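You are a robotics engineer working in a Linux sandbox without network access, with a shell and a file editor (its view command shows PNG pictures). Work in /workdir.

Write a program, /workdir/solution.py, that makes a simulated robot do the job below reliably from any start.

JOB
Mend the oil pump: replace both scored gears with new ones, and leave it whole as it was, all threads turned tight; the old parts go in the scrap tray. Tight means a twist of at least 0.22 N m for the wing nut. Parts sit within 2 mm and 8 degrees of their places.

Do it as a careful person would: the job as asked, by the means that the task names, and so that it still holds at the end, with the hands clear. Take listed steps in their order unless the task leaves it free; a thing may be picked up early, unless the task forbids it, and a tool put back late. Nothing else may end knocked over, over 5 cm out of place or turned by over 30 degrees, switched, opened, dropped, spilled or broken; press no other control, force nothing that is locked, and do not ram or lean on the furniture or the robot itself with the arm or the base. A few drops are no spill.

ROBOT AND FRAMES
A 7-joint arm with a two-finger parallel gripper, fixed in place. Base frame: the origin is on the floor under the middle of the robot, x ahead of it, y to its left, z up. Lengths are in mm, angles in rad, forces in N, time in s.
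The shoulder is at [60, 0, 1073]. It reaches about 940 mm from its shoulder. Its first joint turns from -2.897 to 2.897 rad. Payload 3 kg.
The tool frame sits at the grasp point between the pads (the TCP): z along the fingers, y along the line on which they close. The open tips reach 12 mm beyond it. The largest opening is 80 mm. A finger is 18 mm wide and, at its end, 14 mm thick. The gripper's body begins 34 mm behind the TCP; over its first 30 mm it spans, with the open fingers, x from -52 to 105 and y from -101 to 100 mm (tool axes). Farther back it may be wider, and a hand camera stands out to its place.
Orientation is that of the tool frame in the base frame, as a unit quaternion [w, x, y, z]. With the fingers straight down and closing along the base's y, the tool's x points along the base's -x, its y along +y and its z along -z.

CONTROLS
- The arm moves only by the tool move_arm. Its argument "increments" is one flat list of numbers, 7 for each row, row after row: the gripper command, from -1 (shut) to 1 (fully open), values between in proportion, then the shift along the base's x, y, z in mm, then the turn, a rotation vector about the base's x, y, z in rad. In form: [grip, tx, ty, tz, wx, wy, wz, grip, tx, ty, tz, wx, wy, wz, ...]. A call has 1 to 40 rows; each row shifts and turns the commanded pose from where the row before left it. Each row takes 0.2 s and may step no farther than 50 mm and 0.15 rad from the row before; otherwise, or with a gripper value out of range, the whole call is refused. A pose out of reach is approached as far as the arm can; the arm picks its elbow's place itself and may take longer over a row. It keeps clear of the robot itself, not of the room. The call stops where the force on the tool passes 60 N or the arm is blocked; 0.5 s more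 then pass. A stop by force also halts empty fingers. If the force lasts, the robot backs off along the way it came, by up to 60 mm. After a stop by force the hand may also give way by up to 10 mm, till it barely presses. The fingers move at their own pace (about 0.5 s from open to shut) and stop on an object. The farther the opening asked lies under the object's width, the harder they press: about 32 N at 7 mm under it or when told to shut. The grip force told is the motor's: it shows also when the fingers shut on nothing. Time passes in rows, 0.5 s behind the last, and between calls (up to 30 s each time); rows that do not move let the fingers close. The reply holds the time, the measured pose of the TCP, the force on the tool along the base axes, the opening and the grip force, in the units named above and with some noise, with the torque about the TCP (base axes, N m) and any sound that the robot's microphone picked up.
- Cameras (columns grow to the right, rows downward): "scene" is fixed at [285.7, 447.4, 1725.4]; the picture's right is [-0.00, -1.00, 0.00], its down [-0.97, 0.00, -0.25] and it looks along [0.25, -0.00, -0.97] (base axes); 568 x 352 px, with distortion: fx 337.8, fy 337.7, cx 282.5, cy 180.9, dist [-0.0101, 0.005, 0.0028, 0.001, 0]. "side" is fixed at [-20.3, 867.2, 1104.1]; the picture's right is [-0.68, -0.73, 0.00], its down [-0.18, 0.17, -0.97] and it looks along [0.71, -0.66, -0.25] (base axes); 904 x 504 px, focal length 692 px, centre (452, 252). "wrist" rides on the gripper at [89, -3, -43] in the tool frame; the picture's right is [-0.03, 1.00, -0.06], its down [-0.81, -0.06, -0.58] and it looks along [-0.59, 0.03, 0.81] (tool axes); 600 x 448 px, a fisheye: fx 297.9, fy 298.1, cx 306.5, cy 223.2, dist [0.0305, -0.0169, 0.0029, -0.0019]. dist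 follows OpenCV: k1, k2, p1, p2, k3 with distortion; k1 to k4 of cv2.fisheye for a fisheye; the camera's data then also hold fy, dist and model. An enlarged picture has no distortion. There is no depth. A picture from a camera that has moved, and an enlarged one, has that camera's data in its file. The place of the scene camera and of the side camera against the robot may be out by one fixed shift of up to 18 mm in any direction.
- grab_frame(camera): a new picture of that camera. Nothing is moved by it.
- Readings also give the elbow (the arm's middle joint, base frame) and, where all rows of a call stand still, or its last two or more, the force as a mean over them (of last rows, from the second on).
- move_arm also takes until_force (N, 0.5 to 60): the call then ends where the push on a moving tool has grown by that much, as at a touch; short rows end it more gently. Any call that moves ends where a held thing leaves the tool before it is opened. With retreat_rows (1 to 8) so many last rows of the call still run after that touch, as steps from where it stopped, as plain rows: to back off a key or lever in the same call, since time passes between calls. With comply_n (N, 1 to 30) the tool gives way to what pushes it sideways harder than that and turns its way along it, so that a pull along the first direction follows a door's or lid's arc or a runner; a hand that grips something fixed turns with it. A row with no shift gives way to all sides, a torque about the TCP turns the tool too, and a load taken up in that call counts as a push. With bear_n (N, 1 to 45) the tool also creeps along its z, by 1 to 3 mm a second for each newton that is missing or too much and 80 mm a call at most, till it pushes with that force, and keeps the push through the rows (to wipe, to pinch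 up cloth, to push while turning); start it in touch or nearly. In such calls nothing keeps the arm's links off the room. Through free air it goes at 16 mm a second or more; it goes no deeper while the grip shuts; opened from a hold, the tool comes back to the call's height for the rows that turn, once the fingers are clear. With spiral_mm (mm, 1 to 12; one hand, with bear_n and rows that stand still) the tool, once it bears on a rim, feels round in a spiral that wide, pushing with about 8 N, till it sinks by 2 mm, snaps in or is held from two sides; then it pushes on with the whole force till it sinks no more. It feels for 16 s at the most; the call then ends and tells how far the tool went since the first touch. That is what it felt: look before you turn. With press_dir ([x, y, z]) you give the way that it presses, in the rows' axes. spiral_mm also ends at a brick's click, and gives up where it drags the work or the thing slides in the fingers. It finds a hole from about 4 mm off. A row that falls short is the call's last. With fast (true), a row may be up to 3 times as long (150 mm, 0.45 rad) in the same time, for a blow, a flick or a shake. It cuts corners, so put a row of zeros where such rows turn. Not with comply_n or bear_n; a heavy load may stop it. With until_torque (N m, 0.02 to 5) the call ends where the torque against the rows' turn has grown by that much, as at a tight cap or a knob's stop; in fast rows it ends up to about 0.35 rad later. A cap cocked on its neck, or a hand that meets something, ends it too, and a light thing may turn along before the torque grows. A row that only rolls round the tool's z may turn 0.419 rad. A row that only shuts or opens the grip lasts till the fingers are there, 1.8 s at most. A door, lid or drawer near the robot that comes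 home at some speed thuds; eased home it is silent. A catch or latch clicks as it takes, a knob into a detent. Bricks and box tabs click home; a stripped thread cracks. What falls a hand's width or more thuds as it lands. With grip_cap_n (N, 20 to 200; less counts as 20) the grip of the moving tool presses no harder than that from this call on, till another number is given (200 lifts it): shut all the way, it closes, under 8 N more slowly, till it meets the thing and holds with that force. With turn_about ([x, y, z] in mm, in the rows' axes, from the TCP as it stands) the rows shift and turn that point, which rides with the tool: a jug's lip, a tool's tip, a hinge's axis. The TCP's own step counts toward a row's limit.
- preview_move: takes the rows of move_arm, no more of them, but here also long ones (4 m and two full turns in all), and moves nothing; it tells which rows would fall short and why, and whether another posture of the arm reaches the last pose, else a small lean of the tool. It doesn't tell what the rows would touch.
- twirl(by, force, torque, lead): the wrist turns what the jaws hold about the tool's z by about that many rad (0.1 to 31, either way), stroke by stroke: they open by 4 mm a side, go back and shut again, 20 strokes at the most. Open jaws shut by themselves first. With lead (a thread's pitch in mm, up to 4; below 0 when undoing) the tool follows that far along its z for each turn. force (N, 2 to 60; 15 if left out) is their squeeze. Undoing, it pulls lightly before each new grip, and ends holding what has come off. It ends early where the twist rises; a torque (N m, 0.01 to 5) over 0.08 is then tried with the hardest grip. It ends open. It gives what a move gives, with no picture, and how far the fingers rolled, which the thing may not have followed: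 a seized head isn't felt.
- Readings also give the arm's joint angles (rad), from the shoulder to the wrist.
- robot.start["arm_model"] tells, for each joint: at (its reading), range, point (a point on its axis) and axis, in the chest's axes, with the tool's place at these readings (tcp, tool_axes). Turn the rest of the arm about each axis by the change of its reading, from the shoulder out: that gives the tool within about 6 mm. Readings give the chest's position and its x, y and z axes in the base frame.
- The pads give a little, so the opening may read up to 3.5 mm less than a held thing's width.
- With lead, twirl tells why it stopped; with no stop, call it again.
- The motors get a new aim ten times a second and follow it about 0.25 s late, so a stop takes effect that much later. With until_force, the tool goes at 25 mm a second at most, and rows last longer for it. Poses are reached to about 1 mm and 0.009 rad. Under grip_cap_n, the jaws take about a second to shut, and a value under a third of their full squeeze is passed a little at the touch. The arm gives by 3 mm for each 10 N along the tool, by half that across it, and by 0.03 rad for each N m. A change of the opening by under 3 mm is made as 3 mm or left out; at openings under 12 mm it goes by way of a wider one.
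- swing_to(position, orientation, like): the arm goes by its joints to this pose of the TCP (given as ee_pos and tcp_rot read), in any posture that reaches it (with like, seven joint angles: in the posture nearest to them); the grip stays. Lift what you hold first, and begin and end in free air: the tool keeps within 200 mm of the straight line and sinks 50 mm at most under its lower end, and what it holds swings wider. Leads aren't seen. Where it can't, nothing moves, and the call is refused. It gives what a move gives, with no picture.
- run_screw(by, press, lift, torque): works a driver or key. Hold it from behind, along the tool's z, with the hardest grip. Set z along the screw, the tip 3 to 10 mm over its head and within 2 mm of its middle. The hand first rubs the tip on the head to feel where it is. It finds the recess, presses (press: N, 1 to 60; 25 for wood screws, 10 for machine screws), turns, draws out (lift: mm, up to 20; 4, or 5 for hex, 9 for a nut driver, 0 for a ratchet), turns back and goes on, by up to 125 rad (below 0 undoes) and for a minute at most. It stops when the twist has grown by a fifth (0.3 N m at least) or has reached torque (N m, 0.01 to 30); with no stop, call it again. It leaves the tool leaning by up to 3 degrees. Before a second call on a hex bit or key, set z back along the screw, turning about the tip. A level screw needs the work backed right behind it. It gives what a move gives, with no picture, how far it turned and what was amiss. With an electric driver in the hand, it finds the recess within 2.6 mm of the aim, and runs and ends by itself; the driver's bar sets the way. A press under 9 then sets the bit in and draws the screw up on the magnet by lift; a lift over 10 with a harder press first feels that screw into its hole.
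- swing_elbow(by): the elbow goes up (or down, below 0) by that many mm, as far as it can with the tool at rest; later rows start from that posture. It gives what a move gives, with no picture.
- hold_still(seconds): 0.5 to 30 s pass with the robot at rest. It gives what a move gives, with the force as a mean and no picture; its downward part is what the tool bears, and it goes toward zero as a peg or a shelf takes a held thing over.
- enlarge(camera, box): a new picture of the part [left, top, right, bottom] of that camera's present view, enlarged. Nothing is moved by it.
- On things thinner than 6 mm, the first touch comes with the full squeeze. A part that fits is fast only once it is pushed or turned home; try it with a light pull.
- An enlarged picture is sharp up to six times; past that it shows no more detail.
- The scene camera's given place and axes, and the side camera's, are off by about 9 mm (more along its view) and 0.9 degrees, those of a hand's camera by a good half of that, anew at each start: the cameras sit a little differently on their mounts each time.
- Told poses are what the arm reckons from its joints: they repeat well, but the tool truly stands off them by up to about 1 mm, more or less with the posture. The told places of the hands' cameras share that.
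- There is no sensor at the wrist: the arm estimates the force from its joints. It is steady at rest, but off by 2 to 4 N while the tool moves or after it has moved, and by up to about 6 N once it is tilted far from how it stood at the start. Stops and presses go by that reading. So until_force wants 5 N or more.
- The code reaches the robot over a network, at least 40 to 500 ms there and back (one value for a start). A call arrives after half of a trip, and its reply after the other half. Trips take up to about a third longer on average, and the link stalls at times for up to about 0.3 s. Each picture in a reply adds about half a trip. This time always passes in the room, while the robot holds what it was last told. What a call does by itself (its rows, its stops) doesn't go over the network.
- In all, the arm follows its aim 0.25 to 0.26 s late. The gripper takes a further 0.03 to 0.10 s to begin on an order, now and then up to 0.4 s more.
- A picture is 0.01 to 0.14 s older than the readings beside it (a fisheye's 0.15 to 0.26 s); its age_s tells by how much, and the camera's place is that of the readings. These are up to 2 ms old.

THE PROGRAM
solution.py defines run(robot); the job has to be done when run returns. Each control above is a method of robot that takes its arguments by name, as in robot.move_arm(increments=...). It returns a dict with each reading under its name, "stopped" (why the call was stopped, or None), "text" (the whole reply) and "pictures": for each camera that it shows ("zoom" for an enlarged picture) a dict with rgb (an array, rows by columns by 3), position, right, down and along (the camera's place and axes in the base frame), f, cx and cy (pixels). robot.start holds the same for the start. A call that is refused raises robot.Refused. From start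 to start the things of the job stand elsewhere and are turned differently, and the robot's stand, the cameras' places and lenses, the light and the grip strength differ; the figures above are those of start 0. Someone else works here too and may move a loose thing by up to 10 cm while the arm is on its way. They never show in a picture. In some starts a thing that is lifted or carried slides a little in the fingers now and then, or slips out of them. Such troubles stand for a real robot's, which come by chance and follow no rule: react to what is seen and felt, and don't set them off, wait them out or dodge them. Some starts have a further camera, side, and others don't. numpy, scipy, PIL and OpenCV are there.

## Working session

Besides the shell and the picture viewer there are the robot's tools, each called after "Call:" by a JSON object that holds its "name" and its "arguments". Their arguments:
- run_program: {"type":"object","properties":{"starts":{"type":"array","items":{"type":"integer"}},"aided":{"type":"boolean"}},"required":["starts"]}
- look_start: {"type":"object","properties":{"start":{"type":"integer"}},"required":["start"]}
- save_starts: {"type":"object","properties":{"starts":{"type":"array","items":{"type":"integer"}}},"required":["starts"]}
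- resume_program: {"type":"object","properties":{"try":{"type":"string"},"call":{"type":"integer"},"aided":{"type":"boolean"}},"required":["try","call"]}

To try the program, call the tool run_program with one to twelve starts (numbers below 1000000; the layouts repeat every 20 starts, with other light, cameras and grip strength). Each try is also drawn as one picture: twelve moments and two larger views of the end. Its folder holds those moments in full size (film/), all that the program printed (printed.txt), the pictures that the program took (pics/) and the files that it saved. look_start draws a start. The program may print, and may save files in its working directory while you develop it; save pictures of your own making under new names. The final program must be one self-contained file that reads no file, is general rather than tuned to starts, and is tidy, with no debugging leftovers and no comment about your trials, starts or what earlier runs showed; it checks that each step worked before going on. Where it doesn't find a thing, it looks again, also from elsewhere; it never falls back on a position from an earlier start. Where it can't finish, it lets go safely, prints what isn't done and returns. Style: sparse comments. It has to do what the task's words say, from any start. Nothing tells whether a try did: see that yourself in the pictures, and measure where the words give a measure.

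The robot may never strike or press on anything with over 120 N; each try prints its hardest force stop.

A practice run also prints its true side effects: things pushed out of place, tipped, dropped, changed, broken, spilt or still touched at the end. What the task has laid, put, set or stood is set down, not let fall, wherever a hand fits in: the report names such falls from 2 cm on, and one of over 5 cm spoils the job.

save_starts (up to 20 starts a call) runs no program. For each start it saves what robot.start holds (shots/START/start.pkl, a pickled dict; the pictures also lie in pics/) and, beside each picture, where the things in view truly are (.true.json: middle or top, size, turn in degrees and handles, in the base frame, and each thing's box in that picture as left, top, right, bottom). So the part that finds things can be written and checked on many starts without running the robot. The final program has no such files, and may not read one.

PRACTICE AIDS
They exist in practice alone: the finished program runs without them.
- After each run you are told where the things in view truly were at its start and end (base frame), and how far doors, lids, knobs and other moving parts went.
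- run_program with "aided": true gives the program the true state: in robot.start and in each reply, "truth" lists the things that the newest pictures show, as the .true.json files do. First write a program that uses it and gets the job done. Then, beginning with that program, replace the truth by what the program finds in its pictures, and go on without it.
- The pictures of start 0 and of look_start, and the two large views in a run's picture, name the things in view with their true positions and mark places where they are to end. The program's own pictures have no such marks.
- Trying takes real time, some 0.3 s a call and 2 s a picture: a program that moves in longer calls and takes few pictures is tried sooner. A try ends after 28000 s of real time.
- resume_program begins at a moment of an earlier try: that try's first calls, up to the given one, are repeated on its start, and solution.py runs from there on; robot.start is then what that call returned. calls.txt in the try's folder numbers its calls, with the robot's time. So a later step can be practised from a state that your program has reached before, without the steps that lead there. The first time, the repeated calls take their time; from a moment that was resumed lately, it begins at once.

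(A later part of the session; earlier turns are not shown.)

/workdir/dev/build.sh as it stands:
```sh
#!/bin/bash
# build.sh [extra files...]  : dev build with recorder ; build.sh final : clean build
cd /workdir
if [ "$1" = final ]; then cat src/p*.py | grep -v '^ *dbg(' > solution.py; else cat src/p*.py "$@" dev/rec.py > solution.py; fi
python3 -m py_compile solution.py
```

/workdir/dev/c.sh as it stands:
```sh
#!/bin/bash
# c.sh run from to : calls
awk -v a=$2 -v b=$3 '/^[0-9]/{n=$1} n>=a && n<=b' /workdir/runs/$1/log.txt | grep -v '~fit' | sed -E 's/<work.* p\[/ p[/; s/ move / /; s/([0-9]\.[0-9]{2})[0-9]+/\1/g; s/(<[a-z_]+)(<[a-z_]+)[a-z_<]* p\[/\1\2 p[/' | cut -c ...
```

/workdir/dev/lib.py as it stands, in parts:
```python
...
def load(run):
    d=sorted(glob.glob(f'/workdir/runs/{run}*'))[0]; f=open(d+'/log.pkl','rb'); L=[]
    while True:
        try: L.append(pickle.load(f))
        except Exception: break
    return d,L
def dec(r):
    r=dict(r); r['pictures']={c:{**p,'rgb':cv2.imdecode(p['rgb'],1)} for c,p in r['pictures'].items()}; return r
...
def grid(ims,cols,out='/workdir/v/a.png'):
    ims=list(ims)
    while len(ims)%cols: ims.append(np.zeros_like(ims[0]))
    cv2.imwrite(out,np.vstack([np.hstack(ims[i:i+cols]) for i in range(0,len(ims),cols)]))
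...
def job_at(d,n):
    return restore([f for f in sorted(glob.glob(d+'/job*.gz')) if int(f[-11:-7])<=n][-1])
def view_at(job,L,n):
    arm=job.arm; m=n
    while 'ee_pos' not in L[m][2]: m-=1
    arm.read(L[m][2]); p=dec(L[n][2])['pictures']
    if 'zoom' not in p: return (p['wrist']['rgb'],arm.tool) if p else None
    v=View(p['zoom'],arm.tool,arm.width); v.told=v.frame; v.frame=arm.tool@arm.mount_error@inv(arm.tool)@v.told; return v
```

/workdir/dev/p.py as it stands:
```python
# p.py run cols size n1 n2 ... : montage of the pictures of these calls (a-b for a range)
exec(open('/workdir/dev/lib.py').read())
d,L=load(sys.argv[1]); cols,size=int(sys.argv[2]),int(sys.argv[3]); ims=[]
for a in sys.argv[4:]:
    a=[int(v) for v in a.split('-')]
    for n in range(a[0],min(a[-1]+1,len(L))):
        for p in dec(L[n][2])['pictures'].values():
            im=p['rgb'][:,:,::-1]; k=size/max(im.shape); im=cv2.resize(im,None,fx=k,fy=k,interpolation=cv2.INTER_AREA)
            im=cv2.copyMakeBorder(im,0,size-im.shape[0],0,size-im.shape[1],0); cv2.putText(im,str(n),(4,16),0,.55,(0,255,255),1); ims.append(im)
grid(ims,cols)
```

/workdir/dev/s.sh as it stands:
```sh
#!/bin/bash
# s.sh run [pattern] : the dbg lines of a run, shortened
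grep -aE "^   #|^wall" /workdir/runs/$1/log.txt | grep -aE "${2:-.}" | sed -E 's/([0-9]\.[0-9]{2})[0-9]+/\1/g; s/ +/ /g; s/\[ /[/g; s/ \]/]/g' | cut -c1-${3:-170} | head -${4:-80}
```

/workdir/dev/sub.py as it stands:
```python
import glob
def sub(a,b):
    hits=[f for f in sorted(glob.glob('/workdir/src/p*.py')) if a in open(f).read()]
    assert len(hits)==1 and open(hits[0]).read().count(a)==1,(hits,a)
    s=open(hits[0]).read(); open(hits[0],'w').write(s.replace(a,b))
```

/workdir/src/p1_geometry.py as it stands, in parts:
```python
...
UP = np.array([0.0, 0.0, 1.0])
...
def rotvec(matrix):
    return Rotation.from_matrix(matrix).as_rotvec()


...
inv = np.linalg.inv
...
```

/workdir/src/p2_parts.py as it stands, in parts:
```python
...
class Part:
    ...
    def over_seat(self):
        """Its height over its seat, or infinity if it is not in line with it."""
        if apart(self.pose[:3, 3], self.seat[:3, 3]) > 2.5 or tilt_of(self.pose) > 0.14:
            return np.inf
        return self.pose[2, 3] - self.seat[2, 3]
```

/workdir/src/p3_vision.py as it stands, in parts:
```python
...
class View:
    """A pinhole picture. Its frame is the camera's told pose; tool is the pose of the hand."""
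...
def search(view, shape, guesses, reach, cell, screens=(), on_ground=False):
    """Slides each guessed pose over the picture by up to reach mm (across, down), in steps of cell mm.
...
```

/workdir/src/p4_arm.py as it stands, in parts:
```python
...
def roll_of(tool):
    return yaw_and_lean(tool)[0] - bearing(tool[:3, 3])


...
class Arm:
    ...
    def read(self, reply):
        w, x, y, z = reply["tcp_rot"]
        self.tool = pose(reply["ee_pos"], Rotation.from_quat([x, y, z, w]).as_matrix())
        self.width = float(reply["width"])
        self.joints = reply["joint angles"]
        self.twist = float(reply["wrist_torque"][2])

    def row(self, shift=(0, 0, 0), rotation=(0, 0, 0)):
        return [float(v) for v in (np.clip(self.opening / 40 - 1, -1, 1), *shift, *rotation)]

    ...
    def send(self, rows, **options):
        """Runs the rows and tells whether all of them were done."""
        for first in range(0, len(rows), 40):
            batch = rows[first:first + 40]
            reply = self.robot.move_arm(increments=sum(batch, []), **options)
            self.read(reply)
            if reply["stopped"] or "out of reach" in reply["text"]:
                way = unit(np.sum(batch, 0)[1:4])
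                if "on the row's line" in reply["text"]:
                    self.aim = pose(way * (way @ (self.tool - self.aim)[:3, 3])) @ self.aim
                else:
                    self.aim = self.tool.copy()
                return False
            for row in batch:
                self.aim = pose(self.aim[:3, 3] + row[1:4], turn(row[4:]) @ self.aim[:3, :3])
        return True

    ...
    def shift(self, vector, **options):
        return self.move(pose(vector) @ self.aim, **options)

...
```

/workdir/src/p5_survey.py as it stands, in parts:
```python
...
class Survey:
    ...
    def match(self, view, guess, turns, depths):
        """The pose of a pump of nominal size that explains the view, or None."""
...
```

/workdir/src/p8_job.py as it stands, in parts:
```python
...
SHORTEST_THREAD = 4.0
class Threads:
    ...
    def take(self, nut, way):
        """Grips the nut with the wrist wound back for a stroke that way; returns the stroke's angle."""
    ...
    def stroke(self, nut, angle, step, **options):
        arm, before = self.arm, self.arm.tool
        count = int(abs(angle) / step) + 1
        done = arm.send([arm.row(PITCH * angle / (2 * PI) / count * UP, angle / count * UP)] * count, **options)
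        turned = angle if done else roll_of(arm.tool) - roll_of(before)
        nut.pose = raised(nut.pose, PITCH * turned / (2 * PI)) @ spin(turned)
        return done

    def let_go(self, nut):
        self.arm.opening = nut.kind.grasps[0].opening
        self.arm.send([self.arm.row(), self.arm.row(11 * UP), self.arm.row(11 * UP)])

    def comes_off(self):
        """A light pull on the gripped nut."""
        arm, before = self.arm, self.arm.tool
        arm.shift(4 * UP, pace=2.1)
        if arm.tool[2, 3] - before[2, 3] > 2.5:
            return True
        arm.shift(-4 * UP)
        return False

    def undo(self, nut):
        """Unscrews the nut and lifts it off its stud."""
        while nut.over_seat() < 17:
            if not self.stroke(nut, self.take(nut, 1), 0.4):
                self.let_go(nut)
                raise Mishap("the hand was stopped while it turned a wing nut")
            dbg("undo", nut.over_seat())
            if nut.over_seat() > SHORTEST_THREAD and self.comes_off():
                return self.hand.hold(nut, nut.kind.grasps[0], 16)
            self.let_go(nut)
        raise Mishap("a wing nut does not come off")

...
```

```bash
cd /workdir && cat > /tmp/o.py <<'E'
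exec(open('/workdir/dev/lib.py').read())
d,L=load('019_start109')
for n in list(range(268,360,7))+list(range(361,400)):
    r=L[n][2]
    if 'ee_pos' in r: print(n,L[n][0][:5],r['ee_pos'],r['joint angles'],r['elbow'],r['width'],(r['stopped'] or '')[:40])
E
python3 /tmp/o.py
```

```text
282 move_ [546.8, 381.7, 838.4] [0.524, 0.545, 0.143, 1.955, -0.11, 0.651, 1.047] [256.0, 127.0, 1300.9] 24.9 
289 move_ [546.8, 381.0, 817.2] [0.499, 0.59, 0.168, 1.946, -0.159, 0.618, 1.075] [267.1, 128.1, 1290.0] 13.6 
296 move_ [546.5, 381.8, 841.2] [-0.066, 0.726, 0.784, 1.913, -0.716, 0.806, -1.719] [317.1, 41.0, 1270.1] 25.6 
303 move_ [546.8, 381.3, 841.4] [0.424, 0.55, 0.246, 1.951, -0.206, 0.665, 1.11] [264.1, 113.8, 1300.9] 25.6 
310 move_ [546.6, 380.6, 842.8] [0.415, 0.546, 0.257, 1.955, -0.216, 0.667, 1.114] [263.7, 113.1, 1302.0] 25.6 
317 move_ [545.8, 381.1, 843.1] [0.396, 0.548, 0.276, 1.955, -0.223, 0.668, 1.114] [266.0, 110.9, 1302.0] 25.6 
324 move_ [546.6, 381.3, 843.5] [-0.106, 0.75, 0.829, 1.908, -0.745, 0.829, -1.712] [321.1, 33.1, 1266.0] 25.6 
331 move_ [546.5, 380.6, 844.5] [-0.131, 0.763, 0.855, 1.911, -0.775, 0.838, -1.695] [323.1, 28.1, 1263.9] 25.6 
338 move_ [546.8, 380.9, 844.6] [-0.141, 0.773, 0.871, 1.906, -0.791, 0.85, -1.688] [324.9, 25.8, 1262.0] 25.6 
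345 move_ [546.6, 381.6, 845.9] [-0.154, 0.782, 0.887, 1.906, -0.803, 0.857, -1.682] [325.8, 23.0, 1260.1] 25.6 
352 move_ [546.5, 381.3, 846.4] [-0.166, 0.791, 0.902, 1.906, -0.82, 0.866, -1.669] [327.9, 21.0, 1259.0] 25.6 
359 move_ [546.5, 381.5, 848.1] [-0.182, 0.803, 0.923, 1.902, -0.836, 0.88, -1.662] [329.1, 16.9, 1257.1] 25.6 
361 move_ [546.5, 381.2, 825.5] [0.298, 0.606, 0.375, 1.941, -0.351, 0.66, 1.192] [283.1, 100.1, 1289.0] 25.6 
362 move_ [546.4, 381.1, 825.5] [0.298, 0.606, 0.375, 1.941, -0.351, 0.66, 1.192] [283.1, 100.1, 1289.0] 13.6 
363 move_ [547.9, 380.5, 825.9] [-0.164, 0.846, 0.895, 1.89, -0.881, 0.86, -1.649] [338.1, 19.0, 1243.9] 13.6 
364 move_ [547.9, 380.5, 825.9] [-0.164, 0.846, 0.895, 1.89, -0.88, 0.86, -1.649] [338.1, 19.0, 1243.9] 13.6 
365 move_ [547.9, 380.5, 825.9] [-0.164, 0.846, 0.895, 1.89, -0.88, 0.86, -1.651] [338.1, 19.0, 1243.9] 13.6 
366 move_ [546.3, 381.6, 848.6] [-0.185, 0.805, 0.929, 1.902, -0.843, 0.883, -1.656] [330.0, 16.9, 1256.9] 25.6 
367 move_ [546.8, 381.7, 848.5] [0.271, 0.565, 0.41, 1.944, -0.346, 0.703, 1.201] [276.0, 93.9, 1299.1] 25.6 
368 move_ [546.7, 381.7, 826.5] [0.284, 0.607, 0.391, 1.939, -0.367, 0.665, 1.208] [284.1, 98.8, 1289.0] 25.6 
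369 move_ [546.8, 381.6, 825.5] [0.286, 0.611, 0.389, 1.939, -0.367, 0.663, 1.208] [285.1, 98.8, 1288.0] 25.6 
370 move_ [546.7, 381.1, 825.5] [0.286, 0.609, 0.389, 1.939, -0.368, 0.665, 1.208] [285.1, 98.8, 1288.0] 13.6 
371 move_ [547.9, 380.9, 826.7] [-0.173, 0.852, 0.906, 1.89, -0.894, 0.866, -1.635] [338.1, 17.1, 1242.9] 13.6 
372 move_ [547.6, 381.0, 829.1] [-0.175, 0.846, 0.909, 1.894, -0.888, 0.867, -1.634] [337.2, 17.2, 1243.9] 13.6 
373 move_ [547.6, 380.9, 826.9] [-0.171, 0.85, 0.904, 1.892, -0.892, 0.864, -1.632] [338.0, 17.9, 1242.8] 13.6 
374 move_ [546.6, 380.4, 848.0] [-0.195, 0.812, 0.937, 1.904, -0.857, 0.887, -1.649] [331.2, 13.9, 1255.1] 25.6 
375 move_ [547.4, 381.9, 848.3] [0.258, 0.569, 0.424, 1.943, -0.354, 0.703, 1.208] [277.0, 91.9, 1298.9] 25.6 
376 move_ [547.0, 381.6, 826.4] [0.271, 0.611, 0.403, 1.939, -0.377, 0.667, 1.213] [285.9, 96.0, 1287.9] 25.6 
377 move_ [546.8, 381.4, 826.2] [0.271, 0.611, 0.403, 1.939, -0.377, 0.667, 1.213] [285.9, 96.0, 1287.9] 13.6 
378 move_ [555.9, 361.5, 825.1] [-0.15, 0.796, 0.838, 1.908, -0.82, 0.836, -1.155] [331.0, 21.1, 1255.1] 0.0 stopped in row 7: the held thing left th
379 move_ [556.5, 364.1, 846.7] [-0.169, 0.761, 0.867, 1.913, -0.784, 0.859, -1.173] [323.2, 19.1, 1265.1] 25.0 
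380 swing [556.2, 364.8, 846.9] [0.264, 0.557, 0.384, 1.951, -0.325, 0.7, -1.445] [275.9, 90.1, 1301.1] 25.0 
382 move_ [540.9, 383.8, 929.9] [0.379, 0.386, 0.314, 1.95, -0.155, 0.834, -0.689] [229.0, 95.0, 1336.1] 25.0 
385 move_ [550.5, 387.2, 927.4] [0.571, 0.4, 0.105, 1.913, -0.047, 0.836, 0.639] [222.2, 114.0, 1332.1] 25.0 
387 move_ [547.1, 381.6, 856.5] [0.623, 0.504, 0.042, 1.955, -0.024, 0.684, 0.956] [241.0, 133.9, 1309.9] 25.0 
388 move_ [547.3, 381.4, 846.9] [0.623, 0.524, 0.042, 1.953, -0.026, 0.667, 0.956] [244.1, 137.3, 1304.9] 25.0 
389 move_ [547.3, 381.5, 824.4] [0.625, 0.569, 0.038, 1.948, -0.028, 0.627, 0.958] [253.0, 143.1, 1294.9] 25.0 
390 move_ [547.1, 381.1, 824.5] [0.625, 0.569, 0.038, 1.948, -0.03, 0.627, 0.958] [251.9, 143.0, 1294.8] 13.6 
391 move_ [539.2, 400.7, 827.6] [0.19, 0.653, 0.522, 1.922, -0.482, 0.679, -1.288] [296.0, 87.2, 1281.0] 0.0 stopped in row 7: the held thing left th
392 move_ [538.1, 397.8, 849.4] [0.173, 0.606, 0.543, 1.934, -0.454, 0.714, -1.297] [287.2, 83.1, 1293.0] 25.0 
393 swing [538.4, 398.0, 849.8] [0.312, 0.564, 0.394, 1.941, -0.319, 0.686, -1.382] [272.0, 102.0, 1298.9] 25.0 
395 move_ [540.9, 384.8, 928.8] [0.387, 0.387, 0.305, 1.95, -0.155, 0.829, -0.688] [229.1, 95.9, 1336.0] 25.0 
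398 move_ [549.9, 388.2, 927.6] [0.583, 0.396, 0.094, 1.918, -0.054, 0.827, 0.644] [220.9, 114.9, 1332.9] 25.0 
```

```bash
cd /workdir && cat > /tmp/o.py <<'E'
exec(open('/workdir/dev/lib.py').read())
d,L=load('019_start109')
for n in range(376,len(L)):
    r=L[n][2]
    if r.get('stopped'): print(n,np.round(L[n][1]['increments'][:7],3),len(L[n][1]['increments'])//7,L[n-1][2]['time'],r['text'].replace('\n',' | ')[:420])
E
python3 /tmp/o.py; dev/s.sh 019_start109 "RESULT|height"; python3 dev/p.py 019_start109 4 380 268-276 380-400; grep -a -c "held thing left" runs/01[5-9]*/log.txt | grep -v ":0"
```

```text
378 [-1.    0.    0.    0.08  0.    0.    0.39] 8 571.9 time: 574.2 | ee_pos: [555.9, 361.5, 825.1] | tcp_rot: [0.008, 0.912, -0.411, 0.002] | contact_force: [-3.7, -9.2, 1.2] | wrist_torque: [-0.27, 0.2, 0.14] | width: 0.0 | gripper_force: 30.7 | joint angles: [-0.15, 0.796, 0.838, 1.908, -0.82, 0.836, -1.155] | elbow: [331.0, 21.1, 1255.1] | joints allow a turn about the tool's z of: [4.363, -2.618] | chest position: [-0.1, -0.2, 1072.8] | chest axes: [[1.0, 0.0003, 0.0
391 [-1.    0.    0.    0.08  0.    0.    0.39] 8 589.6 time: 592.1 | ee_pos: [539.2, 400.7, 827.6] | tcp_rot: [-0.009, 0.911, -0.413, -0.002] | contact_force: [3.0, 5.7, -2.3] | wrist_torque: [0.02, -0.12, -0.11] | width: 0.0 | gripper_force: 31.1 | joint angles: [0.19, 0.653, 0.522, 1.922, -0.482, 0.679, -1.288] | elbow: [296.0, 87.2, 1281.0] | joints allow a turn about the tool's z of: [4.189, -2.618] | chest position: [0.1, -0.0, 1072.8] | chest axes: [[1.0, -0.0002, 
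404 [-1.    0.    0.    0.08  0.    0.    0.39] 8 606.8 time: 608.9 | ee_pos: [539.1, 400.9, 827.5] | tcp_rot: [-0.011, 0.907, -0.422, -0.003] | contact_force: [3.6, 3.3, -1.2] | wrist_torque: [0.07, -0.11, 0.01] | width: 0.0 | gripper_force: 30.6 | joint angles: [0.194, 0.651, 0.518, 1.922, -0.473, 0.675, -1.274] | elbow: [296.0, 88.1, 1281.1] | joints allow a turn about the tool's z of: [4.189, -2.618] | chest position: [0.1, -0.0, 1072.8] | chest axes: [[1.0, -0.0002, 
417 [-1.    0.    0.    0.08  0.    0.    0.39] 8 623.6 time: 625.9 | ee_pos: [555.1, 361.5, 823.4] | tcp_rot: [0.007, 0.919, -0.395, 0.002] | contact_force: [-0.7, -7.0, 1.0] | wrist_torque: [-0.17, 0.32, -0.14] | width: 0.0 | gripper_force: 31.2 | joint angles: [0.15, 0.634, 0.496, 1.944, -0.478, 0.689, -1.386] | elbow: [297.0, 75.0, 1285.0] | joints allow a turn about the tool's z of: [4.363, -2.618] | chest position: [-0.1, -0.3, 1072.8] | chest axes: [[1.0, 0.0, 0.0]
 # height error 0.60 0.50
 # RESULT [513.68 351.93 732.58] -48.36 0.97
runs/016_start113/log.txt:1
runs/017_start207/log.txt:2
runs/018_start206/log.txt:1
runs/019_start100/log.txt:1
runs/019_start109/log.txt:4
```

View /workdir/v/a.png

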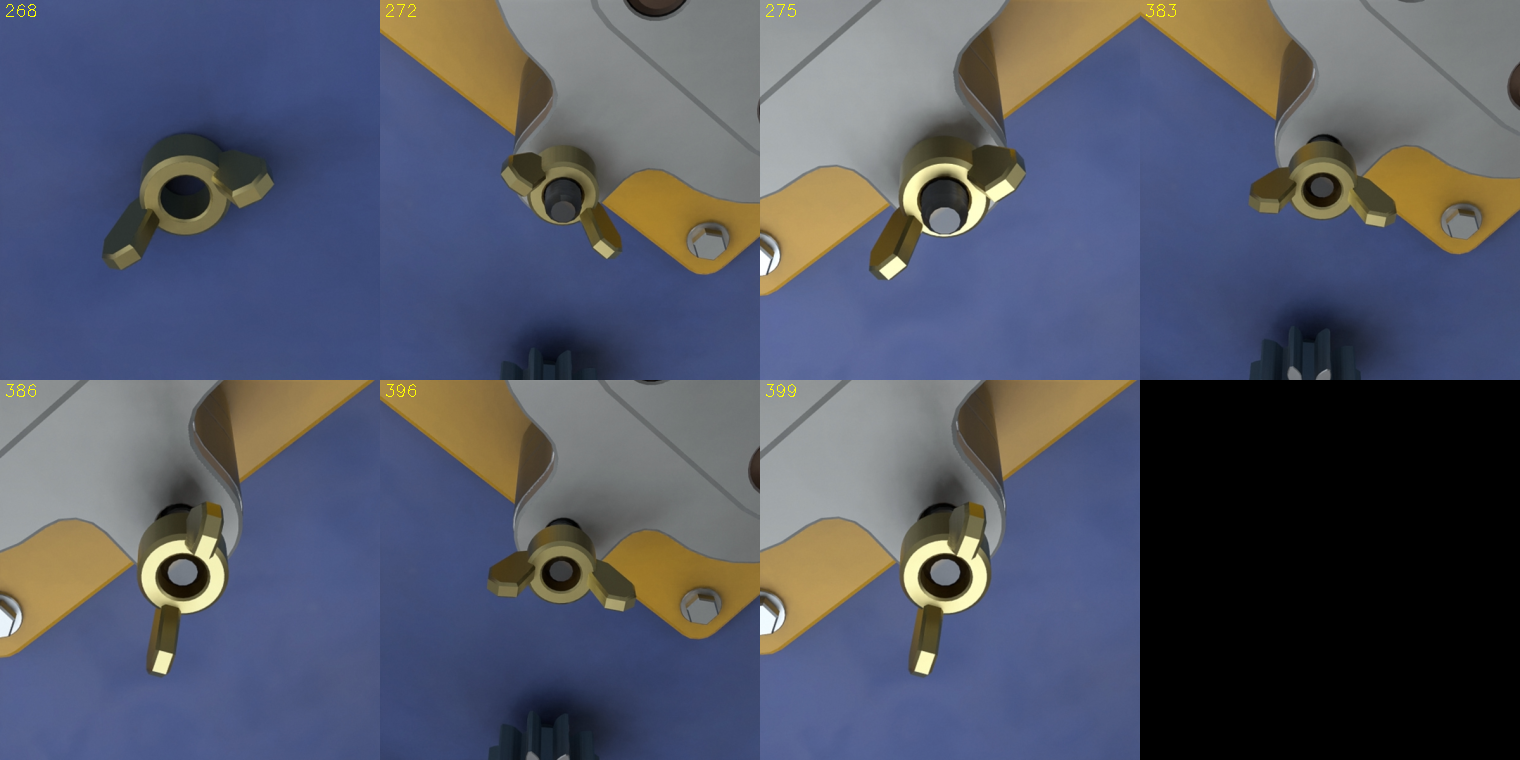

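```bash
cd /workdir && cat > /tmp/o.py <<'E'
import re,glob,numpy as np
R=[]
for d in sorted(glob.glob('/workdir/runs/01[5-9]*')):
    L=[l for l in open(d+'/log.txt',errors='ignore') if re.match(r'\d+ t',l)]
    for a,b in zip(L,L[1:]):
        if 'stroke<undo' in a and 'comes_off' in b:
            g=lambda l:[float(x) for x in re.search(r' p\[(.*?)\] F\[(.*?)\]',l).expand(r'\1,\2').split(',')]
            A,B=g(a),g(b); R.append((B[2]-A[2],B[5]-A[5],B[5]))
R=np.array(R); print(len(R))
for lo in np.arange(-0.5,6,0.5):
    m=(R[:,0]>=lo)&(R[:,0]<lo+.5)
    if m.any(): print(lo,m.sum(),'dF',np.percentile(R[m,1],[0,50,100]).round(1),'F',np.percentile(R[m,2],[0,50,100]).round(1))
E
python3 /tmp/o.py; sed -n 376,381p runs/019_start109/calls.txt | cut -c1-150; ls runs/019_start109/*.gz
```

```text
629
-0.5 2 dF [-10.1  -9.8  -9.4] F [-10.4  -9.4  -8.5]
0.0 540 dF [-12.5  -8.8  -5.3] F [-13.1  -8.3  -3.3]
1.5 1 dF [-3.3 -3.3 -3.3] F [-2. -2. -2.]
2.0 2 dF [-3.1 -2.  -0.9] F [-0.4 -0.4 -0.3]
2.5 6 dF [-2.1 -1.7 -0.4] F [-1.2 -0.7 -0.2]
3.0 11 dF [-2.3 -0.5  1. ] F [-2.5 -0.5  1.3]
3.5 43 dF [-3.2 -0.6  2.1] F [-2.8 -0.2  2.3]
4.0 16 dF [-2.4 -0.4  2. ] F [-1.4 -0.7  0.9]
4.5 7 dF [-2.3 -0.7  1.6] F [-1.8 -0.8  0.9]
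5.0 1 dF [0. 0. 0.] F [0.7 0.7 0.7]
376 570.8 s move_arm
377 571.9 s move_arm
378 574.2 s move_arm
379 576.4 s move_arm
380 577.8 s swing_elbow
381 577.9 s preview_move
runs/019_start109/job0000.pkl.gz
runs/019_start109/job0023.pkl.gz
runs/019_start109/job0041.pkl.gz
runs/019_start109/job0167.pkl.gz
runs/019_start109/job0268.pkl.gz
```

```bash
cd /workdir && cat > dev/t_lock.py <<'E'

def run(robot):
    arm = Arm(robot); arm.opening = 0
    def show(tag): print(tag, arm.tool[:3, 3].round(1), round(roll_of(arm.tool), 2), arm.width, arm.twist)
    def roll(a):
        n = int(abs(a) / 0.1); ok = arm.send([arm.row((0, 0, 0), a / n * UP)] * n, until_torque=0.45); show(f"roll {a} {ok}")
    def pull(d):
        arm.shift(d * UP, pace=2.1); show(f"pull {d}")
    show("start"); pull(6); pull(-6); roll(1.0); roll(-0.3); pull(6); pull(-6); roll(-1.2); roll(1.6); pull(6); pull(-6); roll(-2.0); roll(2.5); pull(6)
E
dev/build.sh dev/t_lock.py
```

```text
(no output)
```

Call:
{"name": "resume_program", "arguments": {"try": "019_start109", "call": 390, "aided": true}}

```text
start 109: the program ran to its end; ended at 618 s after 14 calls; force stops 0; side effects: op nut2 is still touched; picture: runs/020_start109/film.png
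truly, at the start (base frame, mm): new gear middle [411.0, 650.0, 762.0], turned 175.0 degrees; new gear middle [568.0, 492.0, 762.0], turned 22.0 degrees; pump cover middle [519.0, 356.0, 805.0], turned -49.0 degrees; wing nut middle [459.0, 367.0, 809.0], turned -49.0 degrees; wing nut middle [521.0, 296.0, 812.0], turned 56.0 degrees; wing nut middle [547.0, 381.0, 809.0], turned -49.0 degrees; scored gear middle [502.0, 365.0, 788.0], turned -49.0 degrees; scored gear middle [525.0, 339.0, 788.0], turned -31.0 degrees; scrap tray top [729.0, 183.0, 737.0], turned -45.0 degrees
truly, at the end (base frame, mm): new gear middle [411.0, 650.0, 762.0], turned 175.0 degrees; new gear middle [568.0, 492.0, 762.0], turned 22.0 degrees; pump cover middle [518.0, 356.0, 805.0], turned -49.0 degrees; wing nut middle [347.0, 405.0, 742.0], turned 45.0 degrees; wing nut middle [545.0, 180.0, 742.0], turned 45.0 degrees; wing nut middle [547.0, 381.0, 824.0], turned -161.0 degrees; scored gear middle [502.0, 365.0, 788.0], turned -49.0 degrees; scored gear middle [525.0, 339.0, 788.0], turned -30.0 degrees; scrap tray top [729.0, 183.0, 737.0], turned -45.0 degrees; leaflet middle [710.0, 596.0, 874.0], turned -52.0 degrees; scrap tray middle [729.0, 183.0, 751.0], turned -45.0 degrees
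start [547.1 381.  824.6] -0.94 13.6 -0.02
pull 6 [547.5 381.3 830.3] -0.94 13.6 -0.22
pull -6 [547.3 381.  824.4] -0.94 13.6 0.1
roll 1.0 False [547.4 380.9 824.4] -0.39 14.4 0.06
roll -0.3 True [547.4 380.9 824.4] -0.69 14.4 0.02
pull 6 [547.4 380.9 824.4] -0.69 14.4 0.02
pull -6 [547.4 380.9 824.4] -0.69 14.4 0.03
roll -1.2 True [547.4 381.  824.2] -1.89 14.4 -0.06
roll 1.6 True [547.4 381.  824.4] -0.29 14.4 -0.06
pull 6 [547.3 381.  830.4] -0.29 14.4 -0.16
pull -6 [547.4 380.9 824.8] -0.29 14.4 0.12
roll -2.0 True [547.3 381.1 824.4] -2.29 14.4 -0.06
roll 2.5 True [547.4 381.1 824.9] 0.2 14.4 -0.05
pull 6 [547.1 381.2 830.8] 0.21 14.4 -0.27
```

```bash
cd /workdir && cat > /tmp/e.py <<'E'
exec(open('/workdir/dev/sub.py').read())
sub('''        arm.shift(4 * UP, pace=2.1)
        if arm.tool[2, 3] - before[2, 3] > 2.5:
            return True
        arm.shift(-4 * UP)
''','''        arm.shift(5 * UP, pace=2.6)
        if arm.tool[2, 3] - before[2, 3] > 1.3:
            return True
        arm.shift(-5 * UP)
''')
sub('''        """Unscrews the nut and lifts it off its stud."""
''','''        """Unscrews the nut and lifts it off its stud."""
        if nut.over_seat() > SHORTEST_THREAD:
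            # A nut that only rests on the start of the thread jams if it is turned outward.
            for _ in range(2):
                self.stroke(nut, self.take(nut, -1), 0.4)
                self.let_go(nut)
''')
E
python3 /tmp/e.py
for s in 100 102 103 104 106 108 110; do echo == $s; dev/s.sh 019_start$s "DROP|MISHAP|grasp|laying|confirm [a-z ]* 0\.(4[89]|[5-9])" 110 400 | grep -v "wing nut" | awk '/DROP/{f=1} f' | head -26; done
```

```text
== 100
 # DROP cover [61.79 -36.51 107.64] 307
 # MISHAP the cover slipped out of the fingers
 # confirm cover 0.72 [91.55 -12.49 29.37] 40.3 -47.8 [0.]
 # grasp cover 1.30 27.0 1.30 0.93
 # laying cover 0.0 25.0 0.13 0.86
 # DROP cover [138.01 -52.3 82.13] 506
 # MISHAP the cover slipped out of the fingers
 # confirm cover 0.72 [139.8 -42.49 0.67] 0.3 -79.1 [0.]
 # confirm scored gear 0.65 [-17.82 0.87 28.28] 0.2 36.1 [0.07]
 # grasp scored gear 0.0 0.0 0.76 0.78
 # laying scored gear 0.0 0.0 0.29 0.92
 # confirm scored gear 0.81 [243.83 16.27 4.79] 0.1 -11.2 [0.]
 # confirm scored gear 0.69 [18.52 0.4 28.6] 0.0 18.2 [0.07]
 # grasp scored gear 0.0 0.0 0.19 0.79
 # laying scored gear 0.0 0.0 0.30 0.96
 # confirm scored gear 0.8 [308.76 12.45 5.06] 0.1 3.8 [0.]
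 # confirm new gear 0.79 [-154.56 48.64 35.53] 118.6 149.0 [0.]
 # grasp new gear 7.28 16.0 1.43 0.78
 # laying new gear 119.0 16.0 -0.67 0.65
 # DROP new gear [-154.6 48.39 118.6] 744
 # MISHAP the new gear slipped out of the fingers
 # confirm new gear 0.79 [-129.42 56.69 21.38] 89.7 153.9 [0.]
 # MISHAP the new gear cannot be gripped where it is
 # confirm new gear 0.78 [-129.41 56.62 21.26] 90.0 154.9 [0.]
 # MISHAP the new gear cannot be gripped where it is
 # confirm new gear 0.77 [-129.62 56.49 21.22] 90.3 155.7 [0.]
== 102
 # DROP scored gear [113.16 8.48 101.33] 380
 # MISHAP the scored gear slipped out of the fingers
 # confirm scored gear 0.71 [112.17 49.49 20.02] 89.9 155.5 [0.]
 # grasp scored gear 4.72 15.0 -0.08 0.92
 # laying scored gear 90.0 15.0 0.19 0.89
 # confirm scored gear 0.74 [234.01 -30.45 23.89] 89.5 159.1 [0.]
 # confirm scored gear 0.69 [16.81 -0.12 27.21] 0.0 54.1 [0.07]
 # grasp scored gear 0.0 0.0 0.21 0.71
 # DROP scored gear [111.12 7.16 96.93] 481
 # MISHAP the scored gear slipped out of the fingers
 # confirm scored gear 0.74 [119.94 9.7 3.94] 41.4 50.2 [0.]
 # grasp scored gear 1.30 16.0 -0.70 0.86
 # laying scored gear 0.0 27.0 0.16 0.79
 # confirm scored gear 0.78 [298.35 17.46 4.97] 0.1 84.4 [0.]
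 # confirm new gear 0.75 [-324.93 -52.39 1.] 0.2 78.6 [0.]
 # grasp new gear 0.0 0.0 0.35 0.68
 # confirm new gear 0.72 [-17.17 0.13 26.91] 0.1 36.2 [0.07]
 # confirm new gear 0.72 [-248.41 175.57 0.68] 0.3 39.2 [0.]
 # grasp new gear 0.0 0.0 -0.44 0.95
 # confirm new gear 0.66 [16.69 -0.17 27.] 0.1 125.9 [0.07]
 # confirm cover 0.78 [-248.18 -134.53 0.72] 0.3 -65.6 [0.]
 # grasp cover 0.0 0.0 0.12 0.55
 # confirm cover 0.74 [0.03 0.13 59.87] 0.3 0.4 [0.]
 # confirm scored gear 0.77 [234.02 -30.31 22.69] 89.7 158.5 [0.]
 # confirm scored gear 0.77 [297.93 17.23 4.81] 0.2 120.3 [0.]
== 103
 # DROP cover [-255.29 -110.76 35.03] 343
 # MISHAP the cover slipped out of the fingers
 # confirm cover 0.74 [-255.36 -110.67 0.14] 0.1 -78.6 [0.]
 # confirm scored gear 0.66 [-16.79 -0.21 26.83] 0.2 36.0 [0.07]
 # grasp scored gear 0.0 0.0 1.15 0.89
 # laying scored gear 41.0 41.0 0.03 0.90
 # confirm scored gear 0.83 [284.41 16.46 7.82] 41.2 -18.7 [0.]
 # confirm scored gear 0.72 [17.66 0.24 26.06] 0.2 54.1 [0.07]
 # grasp scored gear 0.0 0.0 0.25 0.90
 # DROP scored gear [81.76 -14.85 112.23] 404
 # MISHAP the scored gear slipped out of the fingers
 # confirm scored gear 0.75 [132.73 -77.77 20.08] 90.4 41.2 [0.]
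 # grasp scored gear 11.61 0.0 0.69 0.84
 # DROP scored gear [209.29 -40.32 153.78] 435
 # MISHAP the scored gear slipped out of the fingers
 # confirm scored gear 0.75 [200.77 -77.65 3.7] 40.8 105.6 [0.]
 # grasp scored gear 2.09 23.0 -0.10 0.94
 # DROP scored gear [200.45 -77.8 82.23] 484
 # MISHAP the scored gear slipped out of the fingers
 # confirm scored gear 0.68 [411.19 -160.97 20.33] 90.2 -24.9 [0.]
 # grasp scored gear 3.66 20.0 0.39 0.85
 # MISHAP there is no room to set the scored gear down
 # laying scored gear 41.0 27.0 1.06 0.87
 # confirm scored gear 0.77 [211.7 -164.79 33.51] 118.5 -98.4 [0.]
 # grasp scored gear 4.72 44.0 1.03 0.95
 # MISHAP there is no room to set the scored gear down
== 104
 # DROP scored gear [166.39 13.91 108.95] 391
 # MISHAP the scored gear slipped out of the fingers
 # confirm scored gear 0.53 [102.81 -21.67 17.67] 81.0 163.4 [0.]
 # grasp scored gear 11.82 0.0 -0.50 0.81
 # MISHAP the open fingers met something
 # confirm scored gear 0.76 [103.62 -22.88 20.32] 89.9 -170.0 [0.]
 # grasp scored gear 11.92 0.0 -0.50 0.81
 # laying scored gear 90.0 1.0 0.38 0.86
 # confirm scored gear 0.78 [262.36 -34.84 23.57] 89.7 -136.2 [0.]
 # confirm scored gear 0.72 [16.84 -0.27 27.01] 0.1 54.0 [0.07]
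 # grasp scored gear 0.0 0.0 0.17 0.77
 # laying scored gear 0.0 1.0 0.38 0.93
 # confirm scored gear 0.77 [310.74 1.95 4.6] 0.1 79.8 [0.]
 # confirm new gear 0.75 [-227.87 127.78 -0.04] 0.1 93.9 [0.]
 # grasp new gear 0.0 0.0 0.21 0.95
 # DROP new gear [-16.82 -0.09 77.55] 506
 # MISHAP the new gear slipped out of the fingers
 # confirm new gear 0.79 [-15.46 15.87 42.52] 43.6 -54.0 [0.]
 # grasp new gear 0.0 44.0 0.34 0.62
 # confirm new gear 0.73 [-17.23 0.1 26.56] 0.2 -72.0 [0.07]
 # confirm new gear 0.78 [-117.59 -98.59 0.39] 0.1 55.0 [0.]
 # grasp new gear 0.0 0.0 0.29 0.62
 # confirm new gear 0.68 [16.97 0.03 27.09] 0.2 90.4 [0.07]
 # confirm cover 0.78 [-245.81 -145.91 0.49] 0.0 -60.9 [0.]
 # grasp cover 0.0 0.0 0.21 0.60
 # confirm cover 0.76 [-0.03 -0. 60.66] 0.1 0.1 [0.]
== 106
 # DROP cover [-32.66 -11.85 107.26] 389
 # MISHAP the cover slipped out of the fingers
 # MISHAP the arm was stopped on its way
 # MISHAP the arm was stopped on its way
 # MISHAP the arm was stopped on its way
 # MISHAP the arm was stopped on its way
== 108
 # DROP cover [-160.74 -96.01 104.6] 382
 # MISHAP the cover slipped out of the fingers
 # confirm cover 0.72 [-160.35 -105.03 -1.34] 0.2 -38.9 [0.15]
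 # confirm scored gear 0.66 [-19.65 -0.99 24.92] 0.2 36.1 [0.16]
 # MISHAP the scored gear cannot be gripped where it is
 # confirm scored gear 0.64 [-19.43 -1.26 25.86] 0.2 36.2 [0.12]
 # MISHAP the scored gear cannot be gripped where it is
 # confirm scored gear 0.68 [-19.53 -1.22 25.55] 0.2 36.1 [0.13]
 # MISHAP the scored gear cannot be gripped where it is
 # confirm scored gear 0.66 [-19.45 -0.88 25.35] 0.2 36.1 [0.15]
 # MISHAP the scored gear cannot be gripped where it is
== 110
 # DROP cover [210.5 -110.15 107.15] 357
 # MISHAP the cover slipped out of the fingers
 # MISHAP the arm was stopped on its way
 # MISHAP the arm was stopped on its way
 # confirm cover 0.72 [213.16 -110.52 0.02] 0.2 -106.8 [0.01]
 # confirm scored gear 0.61 [-18.01 0. 28.3] 0.2 35.8 [0.07]
 # grasp scored gear 0.0 0.0 0.74 0.69
 # laying scored gear 0.0 1.0 0.44 0.84
 # confirm scored gear 0.82 [258.27 18.01 4.79] 0.1 31.1 [0.]
 # confirm scored gear 0.69 [18.33 0.18 28.36] 0.1 54.1 [0.07]
 # grasp scored gear 0.0 0.0 0.18 0.70
 # DROP scored gear [79.69 9.03 97.37] 475
 # MISHAP the scored gear slipped out of the fingers
 # confirm scored gear 0.74 [207.99 226.66 35.34] 118.5 143.7 [0.]
 # MISHAP the scored gear cannot be gripped where it is
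 # confirm scored gear 0.8 [208.16 226.54 35.25] 118.5 143.8 [0.]
 # MISHAP the scored gear cannot be gripped where it is
 # confirm scored gear 0.79 [208.23 226.1 36.03] 118.6 107.3 [0.]
 # MISHAP the scored gear cannot be gripped where it is
 # confirm scored gear 0.8 [208.11 226.34 35.42] 118.5 107.2 [0.]
 # MISHAP the scored gear cannot be gripped where it is
```

```bash
cd /workdir && dev/s.sh 019_start108 "RESULT|height|confirm|in hand|DROP|MISHAP" 110 30; grep -a "~fit run<" runs/019_start108/log.txt | cut -c1-200; grep -a "~fit match" runs/019_start108/log.txt | cut -c1-120; echo; grep -a -B2 "MISHAP the arm was stopped" runs/019_start106/log.txt runs/019_start110/log.txt | grep -a " move " | sed -E 's/_dropping<//' | cut -c18-330
```

```text
 # height error 1.22 1.42
 # RESULT [522.67 412.96 736.3] -42.76 1.00
 # confirm new gear 0.68 [-399.64 118.41 0.67] 0.2 77.2 [0.]
 # confirm new gear 0.68 [-95.96 -89.13 0.26] 0.1 -44.9 [0.]
 # confirm wing nut 0.79 [-48.82 -32.34 69.26] 0.4 0.2 [0.03]
 # in hand wing nut 1 0.7 [0.96 0.17 0.89] [-0.16 -0. -0.38]
 # confirm wing nut 0.76 [-175.87 -56.21 0.73] 0.3 118.1 [0.]
 # confirm wing nut 0.78 [48.48 -32.12 72.05] 0.3 32.1 [0.]
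 # in hand wing nut 1 0.79 [0.36 -0.01 1.12] [-0.28 0.1 0.68]
 # confirm wing nut 0.77 [143.8 -98.91 0.8] 0.2 87.8 [0.]
 # confirm wing nut 0.77 [-0.05 45.68 71.52] 0.2 59.7 [0.]
 # in hand wing nut 4 0.78 [0.25 -0.18 2.81] [-0.04 0.02 0.76]
 # confirm wing nut 0.8 [88.49 -150.81 0.75] 0.2 88.3 [0.]
 # confirm cover 0.72 [0.14 -0.01 62.17] 0.0 0.1 [0.]
 # DROP cover [-160.74 -96.01 104.6] 382
 # MISHAP the cover slipped out of the fingers
 # confirm cover 0.72 [-160.35 -105.03 -1.34] 0.2 -38.9 [0.15]
 # confirm scored gear 0.66 [-19.65 -0.99 24.92] 0.2 36.1 [0.16]
 # MISHAP the scored gear cannot be gripped where it is
 # confirm scored gear 0.64 [-19.43 -1.26 25.86] 0.2 36.2 [0.12]
 # MISHAP the scored gear cannot be gripped where it is
 # confirm scored gear 0.68 [-19.53 -1.22 25.55] 0.2 36.1 [0.13]
 # MISHAP the scored gear cannot be gripped where it is
 # confirm scored gear 0.66 [-19.45 -0.88 25.35] 0.2 36.1 [0.15]
 # MISHAP the scored gear cannot be gripped where it is
   ~fit run<find_pump<attempt<work 14 score 0.65 [ 0.09  0.13 -0.13  0.    0.    0.    0.   -0.04 -0.07 -0.    0.  ]
   ~fit match<from_scene<rough<gather 2 score 0.77 [-0.57 -0.48  0.89 -0.    0.01 -0.  ]
   ~fit match<gather<run<find_pump 2 score 0.71 [-1.51 -2.53  0.67  0.02 -0.01  0.01]
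   ~fit match<gather<run<find_pump 2 score 0.68 [-0.27 -1.01  0.86  0.02 -0.01  0.  ]
   ~fit match<gather<run<find_pump 2 score 0.66 [-0.37  0.74  0.38  0.   -0.01 -0.  ]
   ~fit match<gather<run<find_pump 2 score 0.64 [-0.15 -0.1  -0.44  0.01 -0.   -0.  ]
   ~fit match<gather<run<find_pump 2 score 0.66 [-0.74  0.   -2.1   0.01  0.01  0.  ]
   ~fit match<gather<run<find_pump 2 score 0.63 [-1.49  0.15 -2.27 -0.    0.01  0.04]
   ~fit match<gather<run<find_pump 2 score 0.65 [-1.28 -1.19 -6.04 -0.01  0.   -0.  ]

/log.txt-411 t711 move travel<inspect<hunt<locate<take_off_cover<attempt<work p[267.2,83.0,986.4] F[1.2,0.0,0.7] Tz0.08 w0.0 q7 0.457  ["out of reach, approached as far as the arm can: row 16 (row 16: the arm would meet the robot's body; short by "]
/log.txt-431 t740 move travel<inspect<hunt<locate<take_off_cover<attempt<work p[265.4,86.9,987.5] F[3.2,0.3,-0.2] Tz0.16 w0.0 q7 0.466  ["out of reach, approached as far as the arm can: row 16 (row 16: the arm would meet the robot's body; short by "]
/log.txt-451 t770 move travel<inspect<hunt<locate<take_off_cover<attempt<work p[267.4,83.2,986.2] F[2.0,1.9,0.1] Tz0.09 w0.0 q7 0.464  ["out of reach, approached as far as the arm can: row 16 (row 16: the arm would meet the robot's body; short by "]
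/log.txt-471 t799 move travel<inspect<hunt<locate<take_off_cover<attempt<work p[266.4,85.4,986.7] F[1.9,-0.2,0.3] Tz0.0 w0.0 q7 0.468  ["out of reach, approached as far as the arm can: row 16 (row 16: the arm would meet the robot's body; short by "]
/log.txt-377 t661 move travel<inspect<hunt<locate<take_off_cover<attempt<work p[276.3,111.2,958.4] F[-1.1,-0.5,-0.1] Tz0.19 w0.0 q7 -0.278  ["out of reach, approached as far as the arm can: row 16 (row 16: the arm would meet the robot's body; short by "]
/log.txt-398 t694 move travel<inspect<hunt<locate<take_off_cover<attempt<work p[280.4,101.8,958.2] F[0.5,-0.5,0.1] Tz-0.13 w0.0 q7 -0.339  ["out of reach, approached as far as the arm can: row 13 (row 13: the arm would meet the robot's body; short by "]
```

```bash
cd /workdir && dev/s.sh 019_start103 "DROP|MISHAP|grasp|laying|confirm [a-z ]* 0\.(4[89]|[5-9])" 110 400 | grep -v "wing nut" | tail -32
```

```text
 # MISHAP the scored gear slipped out of the fingers
 # confirm scored gear 0.68 [411.19 -160.97 20.33] 90.2 -24.9 [0.]
 # grasp scored gear 3.66 20.0 0.39 0.85
 # MISHAP there is no room to set the scored gear down
 # laying scored gear 41.0 27.0 1.06 0.87
 # confirm scored gear 0.77 [211.7 -164.79 33.51] 118.5 -98.4 [0.]
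 # grasp scored gear 4.72 44.0 1.03 0.95
 # MISHAP there is no room to set the scored gear down
 # laying scored gear 41.0 34.0 -0.95 0.65
 # confirm scored gear 0.84 [47.15 -167.35 3.8] 41.3 36.0 [0.]
 # grasp scored gear 0.0 41.0 -0.92 0.86
 # laying scored gear 41.0 41.0 0.29 0.96
 # confirm scored gear 0.77 [340.81 32.11 8.06] 41.2 96.3 [0.]
 # confirm new gear 0.79 [-302.02 -9.95 0.29] 0.1 68.2 [0.]
 # grasp new gear 0.0 0.0 0.37 0.87
 # confirm new gear 0.72 [-17.08 0.5 26.94] 0.1 35.4 [0.07]
 # confirm new gear 0.8 [-127.18 88.99 0.55] 0.1 38.2 [0.]
 # grasp new gear 1.30 25.0 0.40 0.90
 # DROP new gear [-127.01 89. 66.23] 803
 # MISHAP the new gear slipped out of the fingers
 # confirm new gear 0.8 [-150.13 46.9 20.04] 89.7 -161.5 [0.]
 # grasp new gear 5.51 0.0 0.35 0.96
 # MISHAP the open fingers met something
 # confirm new gear 0.82 [-149.83 47. 20.53] 89.7 -161.3 [0.]
 # grasp new gear 5.51 0.0 0.35 0.96
 # MISHAP the open fingers met something
 # confirm new gear 0.8 [-150.06 46.66 20.46] 89.9 -160.9 [0.]
 # grasp new gear 5.51 0.0 0.35 0.96
 # MISHAP the open fingers met something
 # confirm new gear 0.78 [-149.8 46.74 20.75] 89.9 -160.5 [0.]
 # grasp new gear 5.51 0.0 0.35 0.96
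 # MISHAP the open fingers met something
```

```bash
cd /workdir && dev/c.sh 019_start108 366 392 210; cat > /tmp/o.py <<'E'
exec(open('/workdir/dev/lib.py').read())
d,L=load('019_start108'); job=job_at(d,400); ims=[]
for n in range(len(L)):
    if 'wrist' in L[n][2]['pictures']:
        rgb,tool=view_at(job,L,n); v=View(dec(L[n][2])['pictures']['wrist']); m=inv(tool)@v.frame
        print(n,job.arm.width,m[:3,3],rotvec(m[:3,:3]@job.arm.mount[:3,:3].T)*1000)
for n in (30,300,370,385,400,440):
    while 'ee_pos' not in L[n][2]: n-=1
    print(n,L[n][2]['chest position'],L[n][2]['chest axes'])
E
python3 /tmp/o.py
```

```text
366 t599 prev reaches<choose<inspect<is_at<locate<take_off_cover<attempt<work  ['every row is in reach']
367 t602 _dropping<travel<inspect p[526.7,404.7,964.5] F[-0.7,0.4,0.0] Tz-0.04 w23.9 q7 -0.67  
368 t602 enla enlarged<look<inspect<is_at<locate<take_off_cover<attempt<work {'camera': 'wrist'} 
   # spot cover 0.74 [527.3  418.06 810.42] 0.3 [0.]
   # colour 0.07
369 t602 prev reaches<choose<inspect<confirm<is_at<locate<take_off_cover<attempt<wor  ['every row is in reach']
370 t606 _dropping<travel<inspect p[522.8,417.3,946.3] F[0.3,0.2,1.2] Tz-0.15 w23.9 q7 0.69  
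371 t606 enla enlarged<look<inspect<confirm<is_at<locate<take_off_cover<attempt<work {'camera': 'wrist'} 
   # confirm cover 0.72 [ 0.14 -0.01 62.17] 0.0 0.1 [0.]
372 t606 prev reaches<choose<best_grasp<pick_up<take_off_cover<attempt<work  ['every row is in reach']
   # grasp cover 0.0 0.0 1.66 0.74
373 t612 _dropping<travel<pick_up p[523.2,412.2,850.9] F[0.6,-0.1,1.1] Tz-0.08 w23.9 q7 -1.35  
374 t613 _dropping<grip<pick_up p[523.2,412.2,851.0] F[0.7,-0.1,1.0] Tz-0.08 w33.8 q7 -1.35  
375 t613 enla enlarged<look<pick_up<take_off_cover<attempt<work {'camera': 'wrist'} 
376 t614 _dropping<move<settle p[523.1,412.6,841.6] F[0.7,0.1,0.9] Tz0.05 w33.8 q7 -1.34  
377 t616 _dropping<move<reach_in p[523.2,412.5,819.8] F[0.4,-0.1,1.4] Tz-0.14 w33.8 q7 -1.33 {'until_force': 12} 
378 t617 _dropping<correct<reach_in p[523.1,412.5,820.0] F[0.4,-0.1,1.5] Tz-0.13 w33.8 q7 -1.33  
379 t618 _dropping<grip<pick_up p[523.1,412.6,820.0] F[0.5,0.0,1.7] Tz-0.14 w23.2 q7 -1.33  
380 t620 _dropping<move<shift p[522.1,412.8,851.8] F[0.6,0.3,-0.6] Tz-0.26 w23.2 q7 -1.35 {'until_force': 45} 
381 t620 prev reaches<choose<laying<<lambda><carry<set_down<park<take_off_cover<atte  ['every row is in reach']
   # laying cover 0.0 0.0 0.11 0.60
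382 t623 _dropping<travel<carry p[339.5,451.6,862.5] F[0.3,0.6,-0.6] Tz-0.01 w23.2 q7 -0.41  
   # DROP cover [-160.74  -96.01  104.6 ] 382
383 t624 _dropping<travel<carry p[339.6,451.8,863.2] F[0.2,0.7,1.1] Tz0.03 w36.9 q7 -0.40  
384 t626 _dropping<travel<carry p[339.6,451.8,863.1] F[0.1,0.7,1.2] Tz0.03 w0.0 q7 -0.40  
385 t628 _dropping<travel<carry p[248.2,472.1,775.8] F[0.6,0.6,0.5] Tz-0.04 w0.0 q7 0.25  
   # MISHAP the cover slipped out of the fingers
386 t628 prev reaches<choose<inspect<is_at<locate<take_off_cover<attempt<work  ['every row is in reach']
387 t631 _dropping<travel<inspect p[251.4,457.5,919.4] F[0.4,-0.2,0.1] Tz-0.12 w0.0 q7 -0.02  
388 t631 enla enlarged<look<inspect<is_at<locate<take_off_cover<attempt<work {'camera': 'wrist'} 
   # spot cover 0.08 [260.18 460.83 758.86] 4.3 [0.]
389 t634 _dropping<travel<hover p[260.1,525.6,1072.0] F[0.3,0.5,0.6] Tz0.01 w0.0 q7 0.41  
390 t634 grab picture<snap<scan<locate<take_off_cover<attempt<work {'camera': 'wrist'} 
391 t637 _dropping<travel<hover p[458.4,342.3,1072.3] F[0.7,0.7,0.2] Tz-0.03 w0.0 q7 -0.13  
392 t637 grab picture<snap<scan<locate<take_off_cover<attempt<work {'camera': 'wrist'} 
0 80.2 [ 91.7    3.37 -43.08] [0. 0. 0.]
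25 0.0 [ 91.61   3.15 -43.61] [ 0.44  3.1  -0.14]
27 0.0 [ 91.92   3.35 -43.07] [0.14 0.6  1.68]
29 0.0 [ 91.72   3.27 -43.17] [0.44 0.81 1.88]
390 0.0 [ 91.38   2.88 -43.17] [-0.01  1.61  0.6 ]
392 0.0 [ 91.43   3.26 -43.17] [0.47 1.34 1.68]
394 0.0 [ 91.57   3.27 -43.17] [0.08 1.58 1.5 ]
28 [0.1, 0.1, 1072.9] [[1.0, 0.0, 0.0], [0.0, 1.0, 0.0], [0.0, 0.0, 1.0]]
300 [0.0, 0.2, 1072.9] [[1.0, -0.0001, 0.0001], [0.0001, 1.0, -0.0001], [-0.0001, 0.0001, 1.0]]
370 [0.1, 0.1, 1072.9] [[1.0, 0.0, 0.0], [0.0, 1.0, 0.0], [0.0, 0.0, 1.0]]
385 [0.1, 0.1, 1072.9] [[1.0, 0.0, 0.0], [0.0, 1.0, 0.0], [0.0, 0.0, 1.0]]
399 [0.1, 0.1, 1072.9] [[1.0, 0.0, 0.0], [0.0, 1.0, 0.0], [0.0, 0.0, 1.0]]
440 [0.1, 0.1, 1072.9] [[1.0, 0.0, 0.0], [0.0, 1.0, 0.0], [0.0, 0.0, 1.0]]
```

```bash
cd /workdir && cat > /tmp/o.py <<'E'
exec(open('/workdir/dev/lib.py').read())
d,L=load('019_start108'); job=job_at(d,400); ims=[]
for n in (25,390,27,392):
    rgb,tool=view_at(job,L,n); im=rgb[:,:,::-1].copy(); print(tool[:3,3])
    for x in range(0,600,50): im[:,x]=(0,255,0)
    for y in range(0,448,50): im[y]=(0,255,0)
    ims.append(im)
grid(ims,2)
E
python3 /tmp/o.py
```

```text
[ 259.3  526.4 1072.3]
[ 260.1  525.6 1072. ]
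[ 458.4  342.7 1072.8]
[ 458.4  342.3 1072.3]
```

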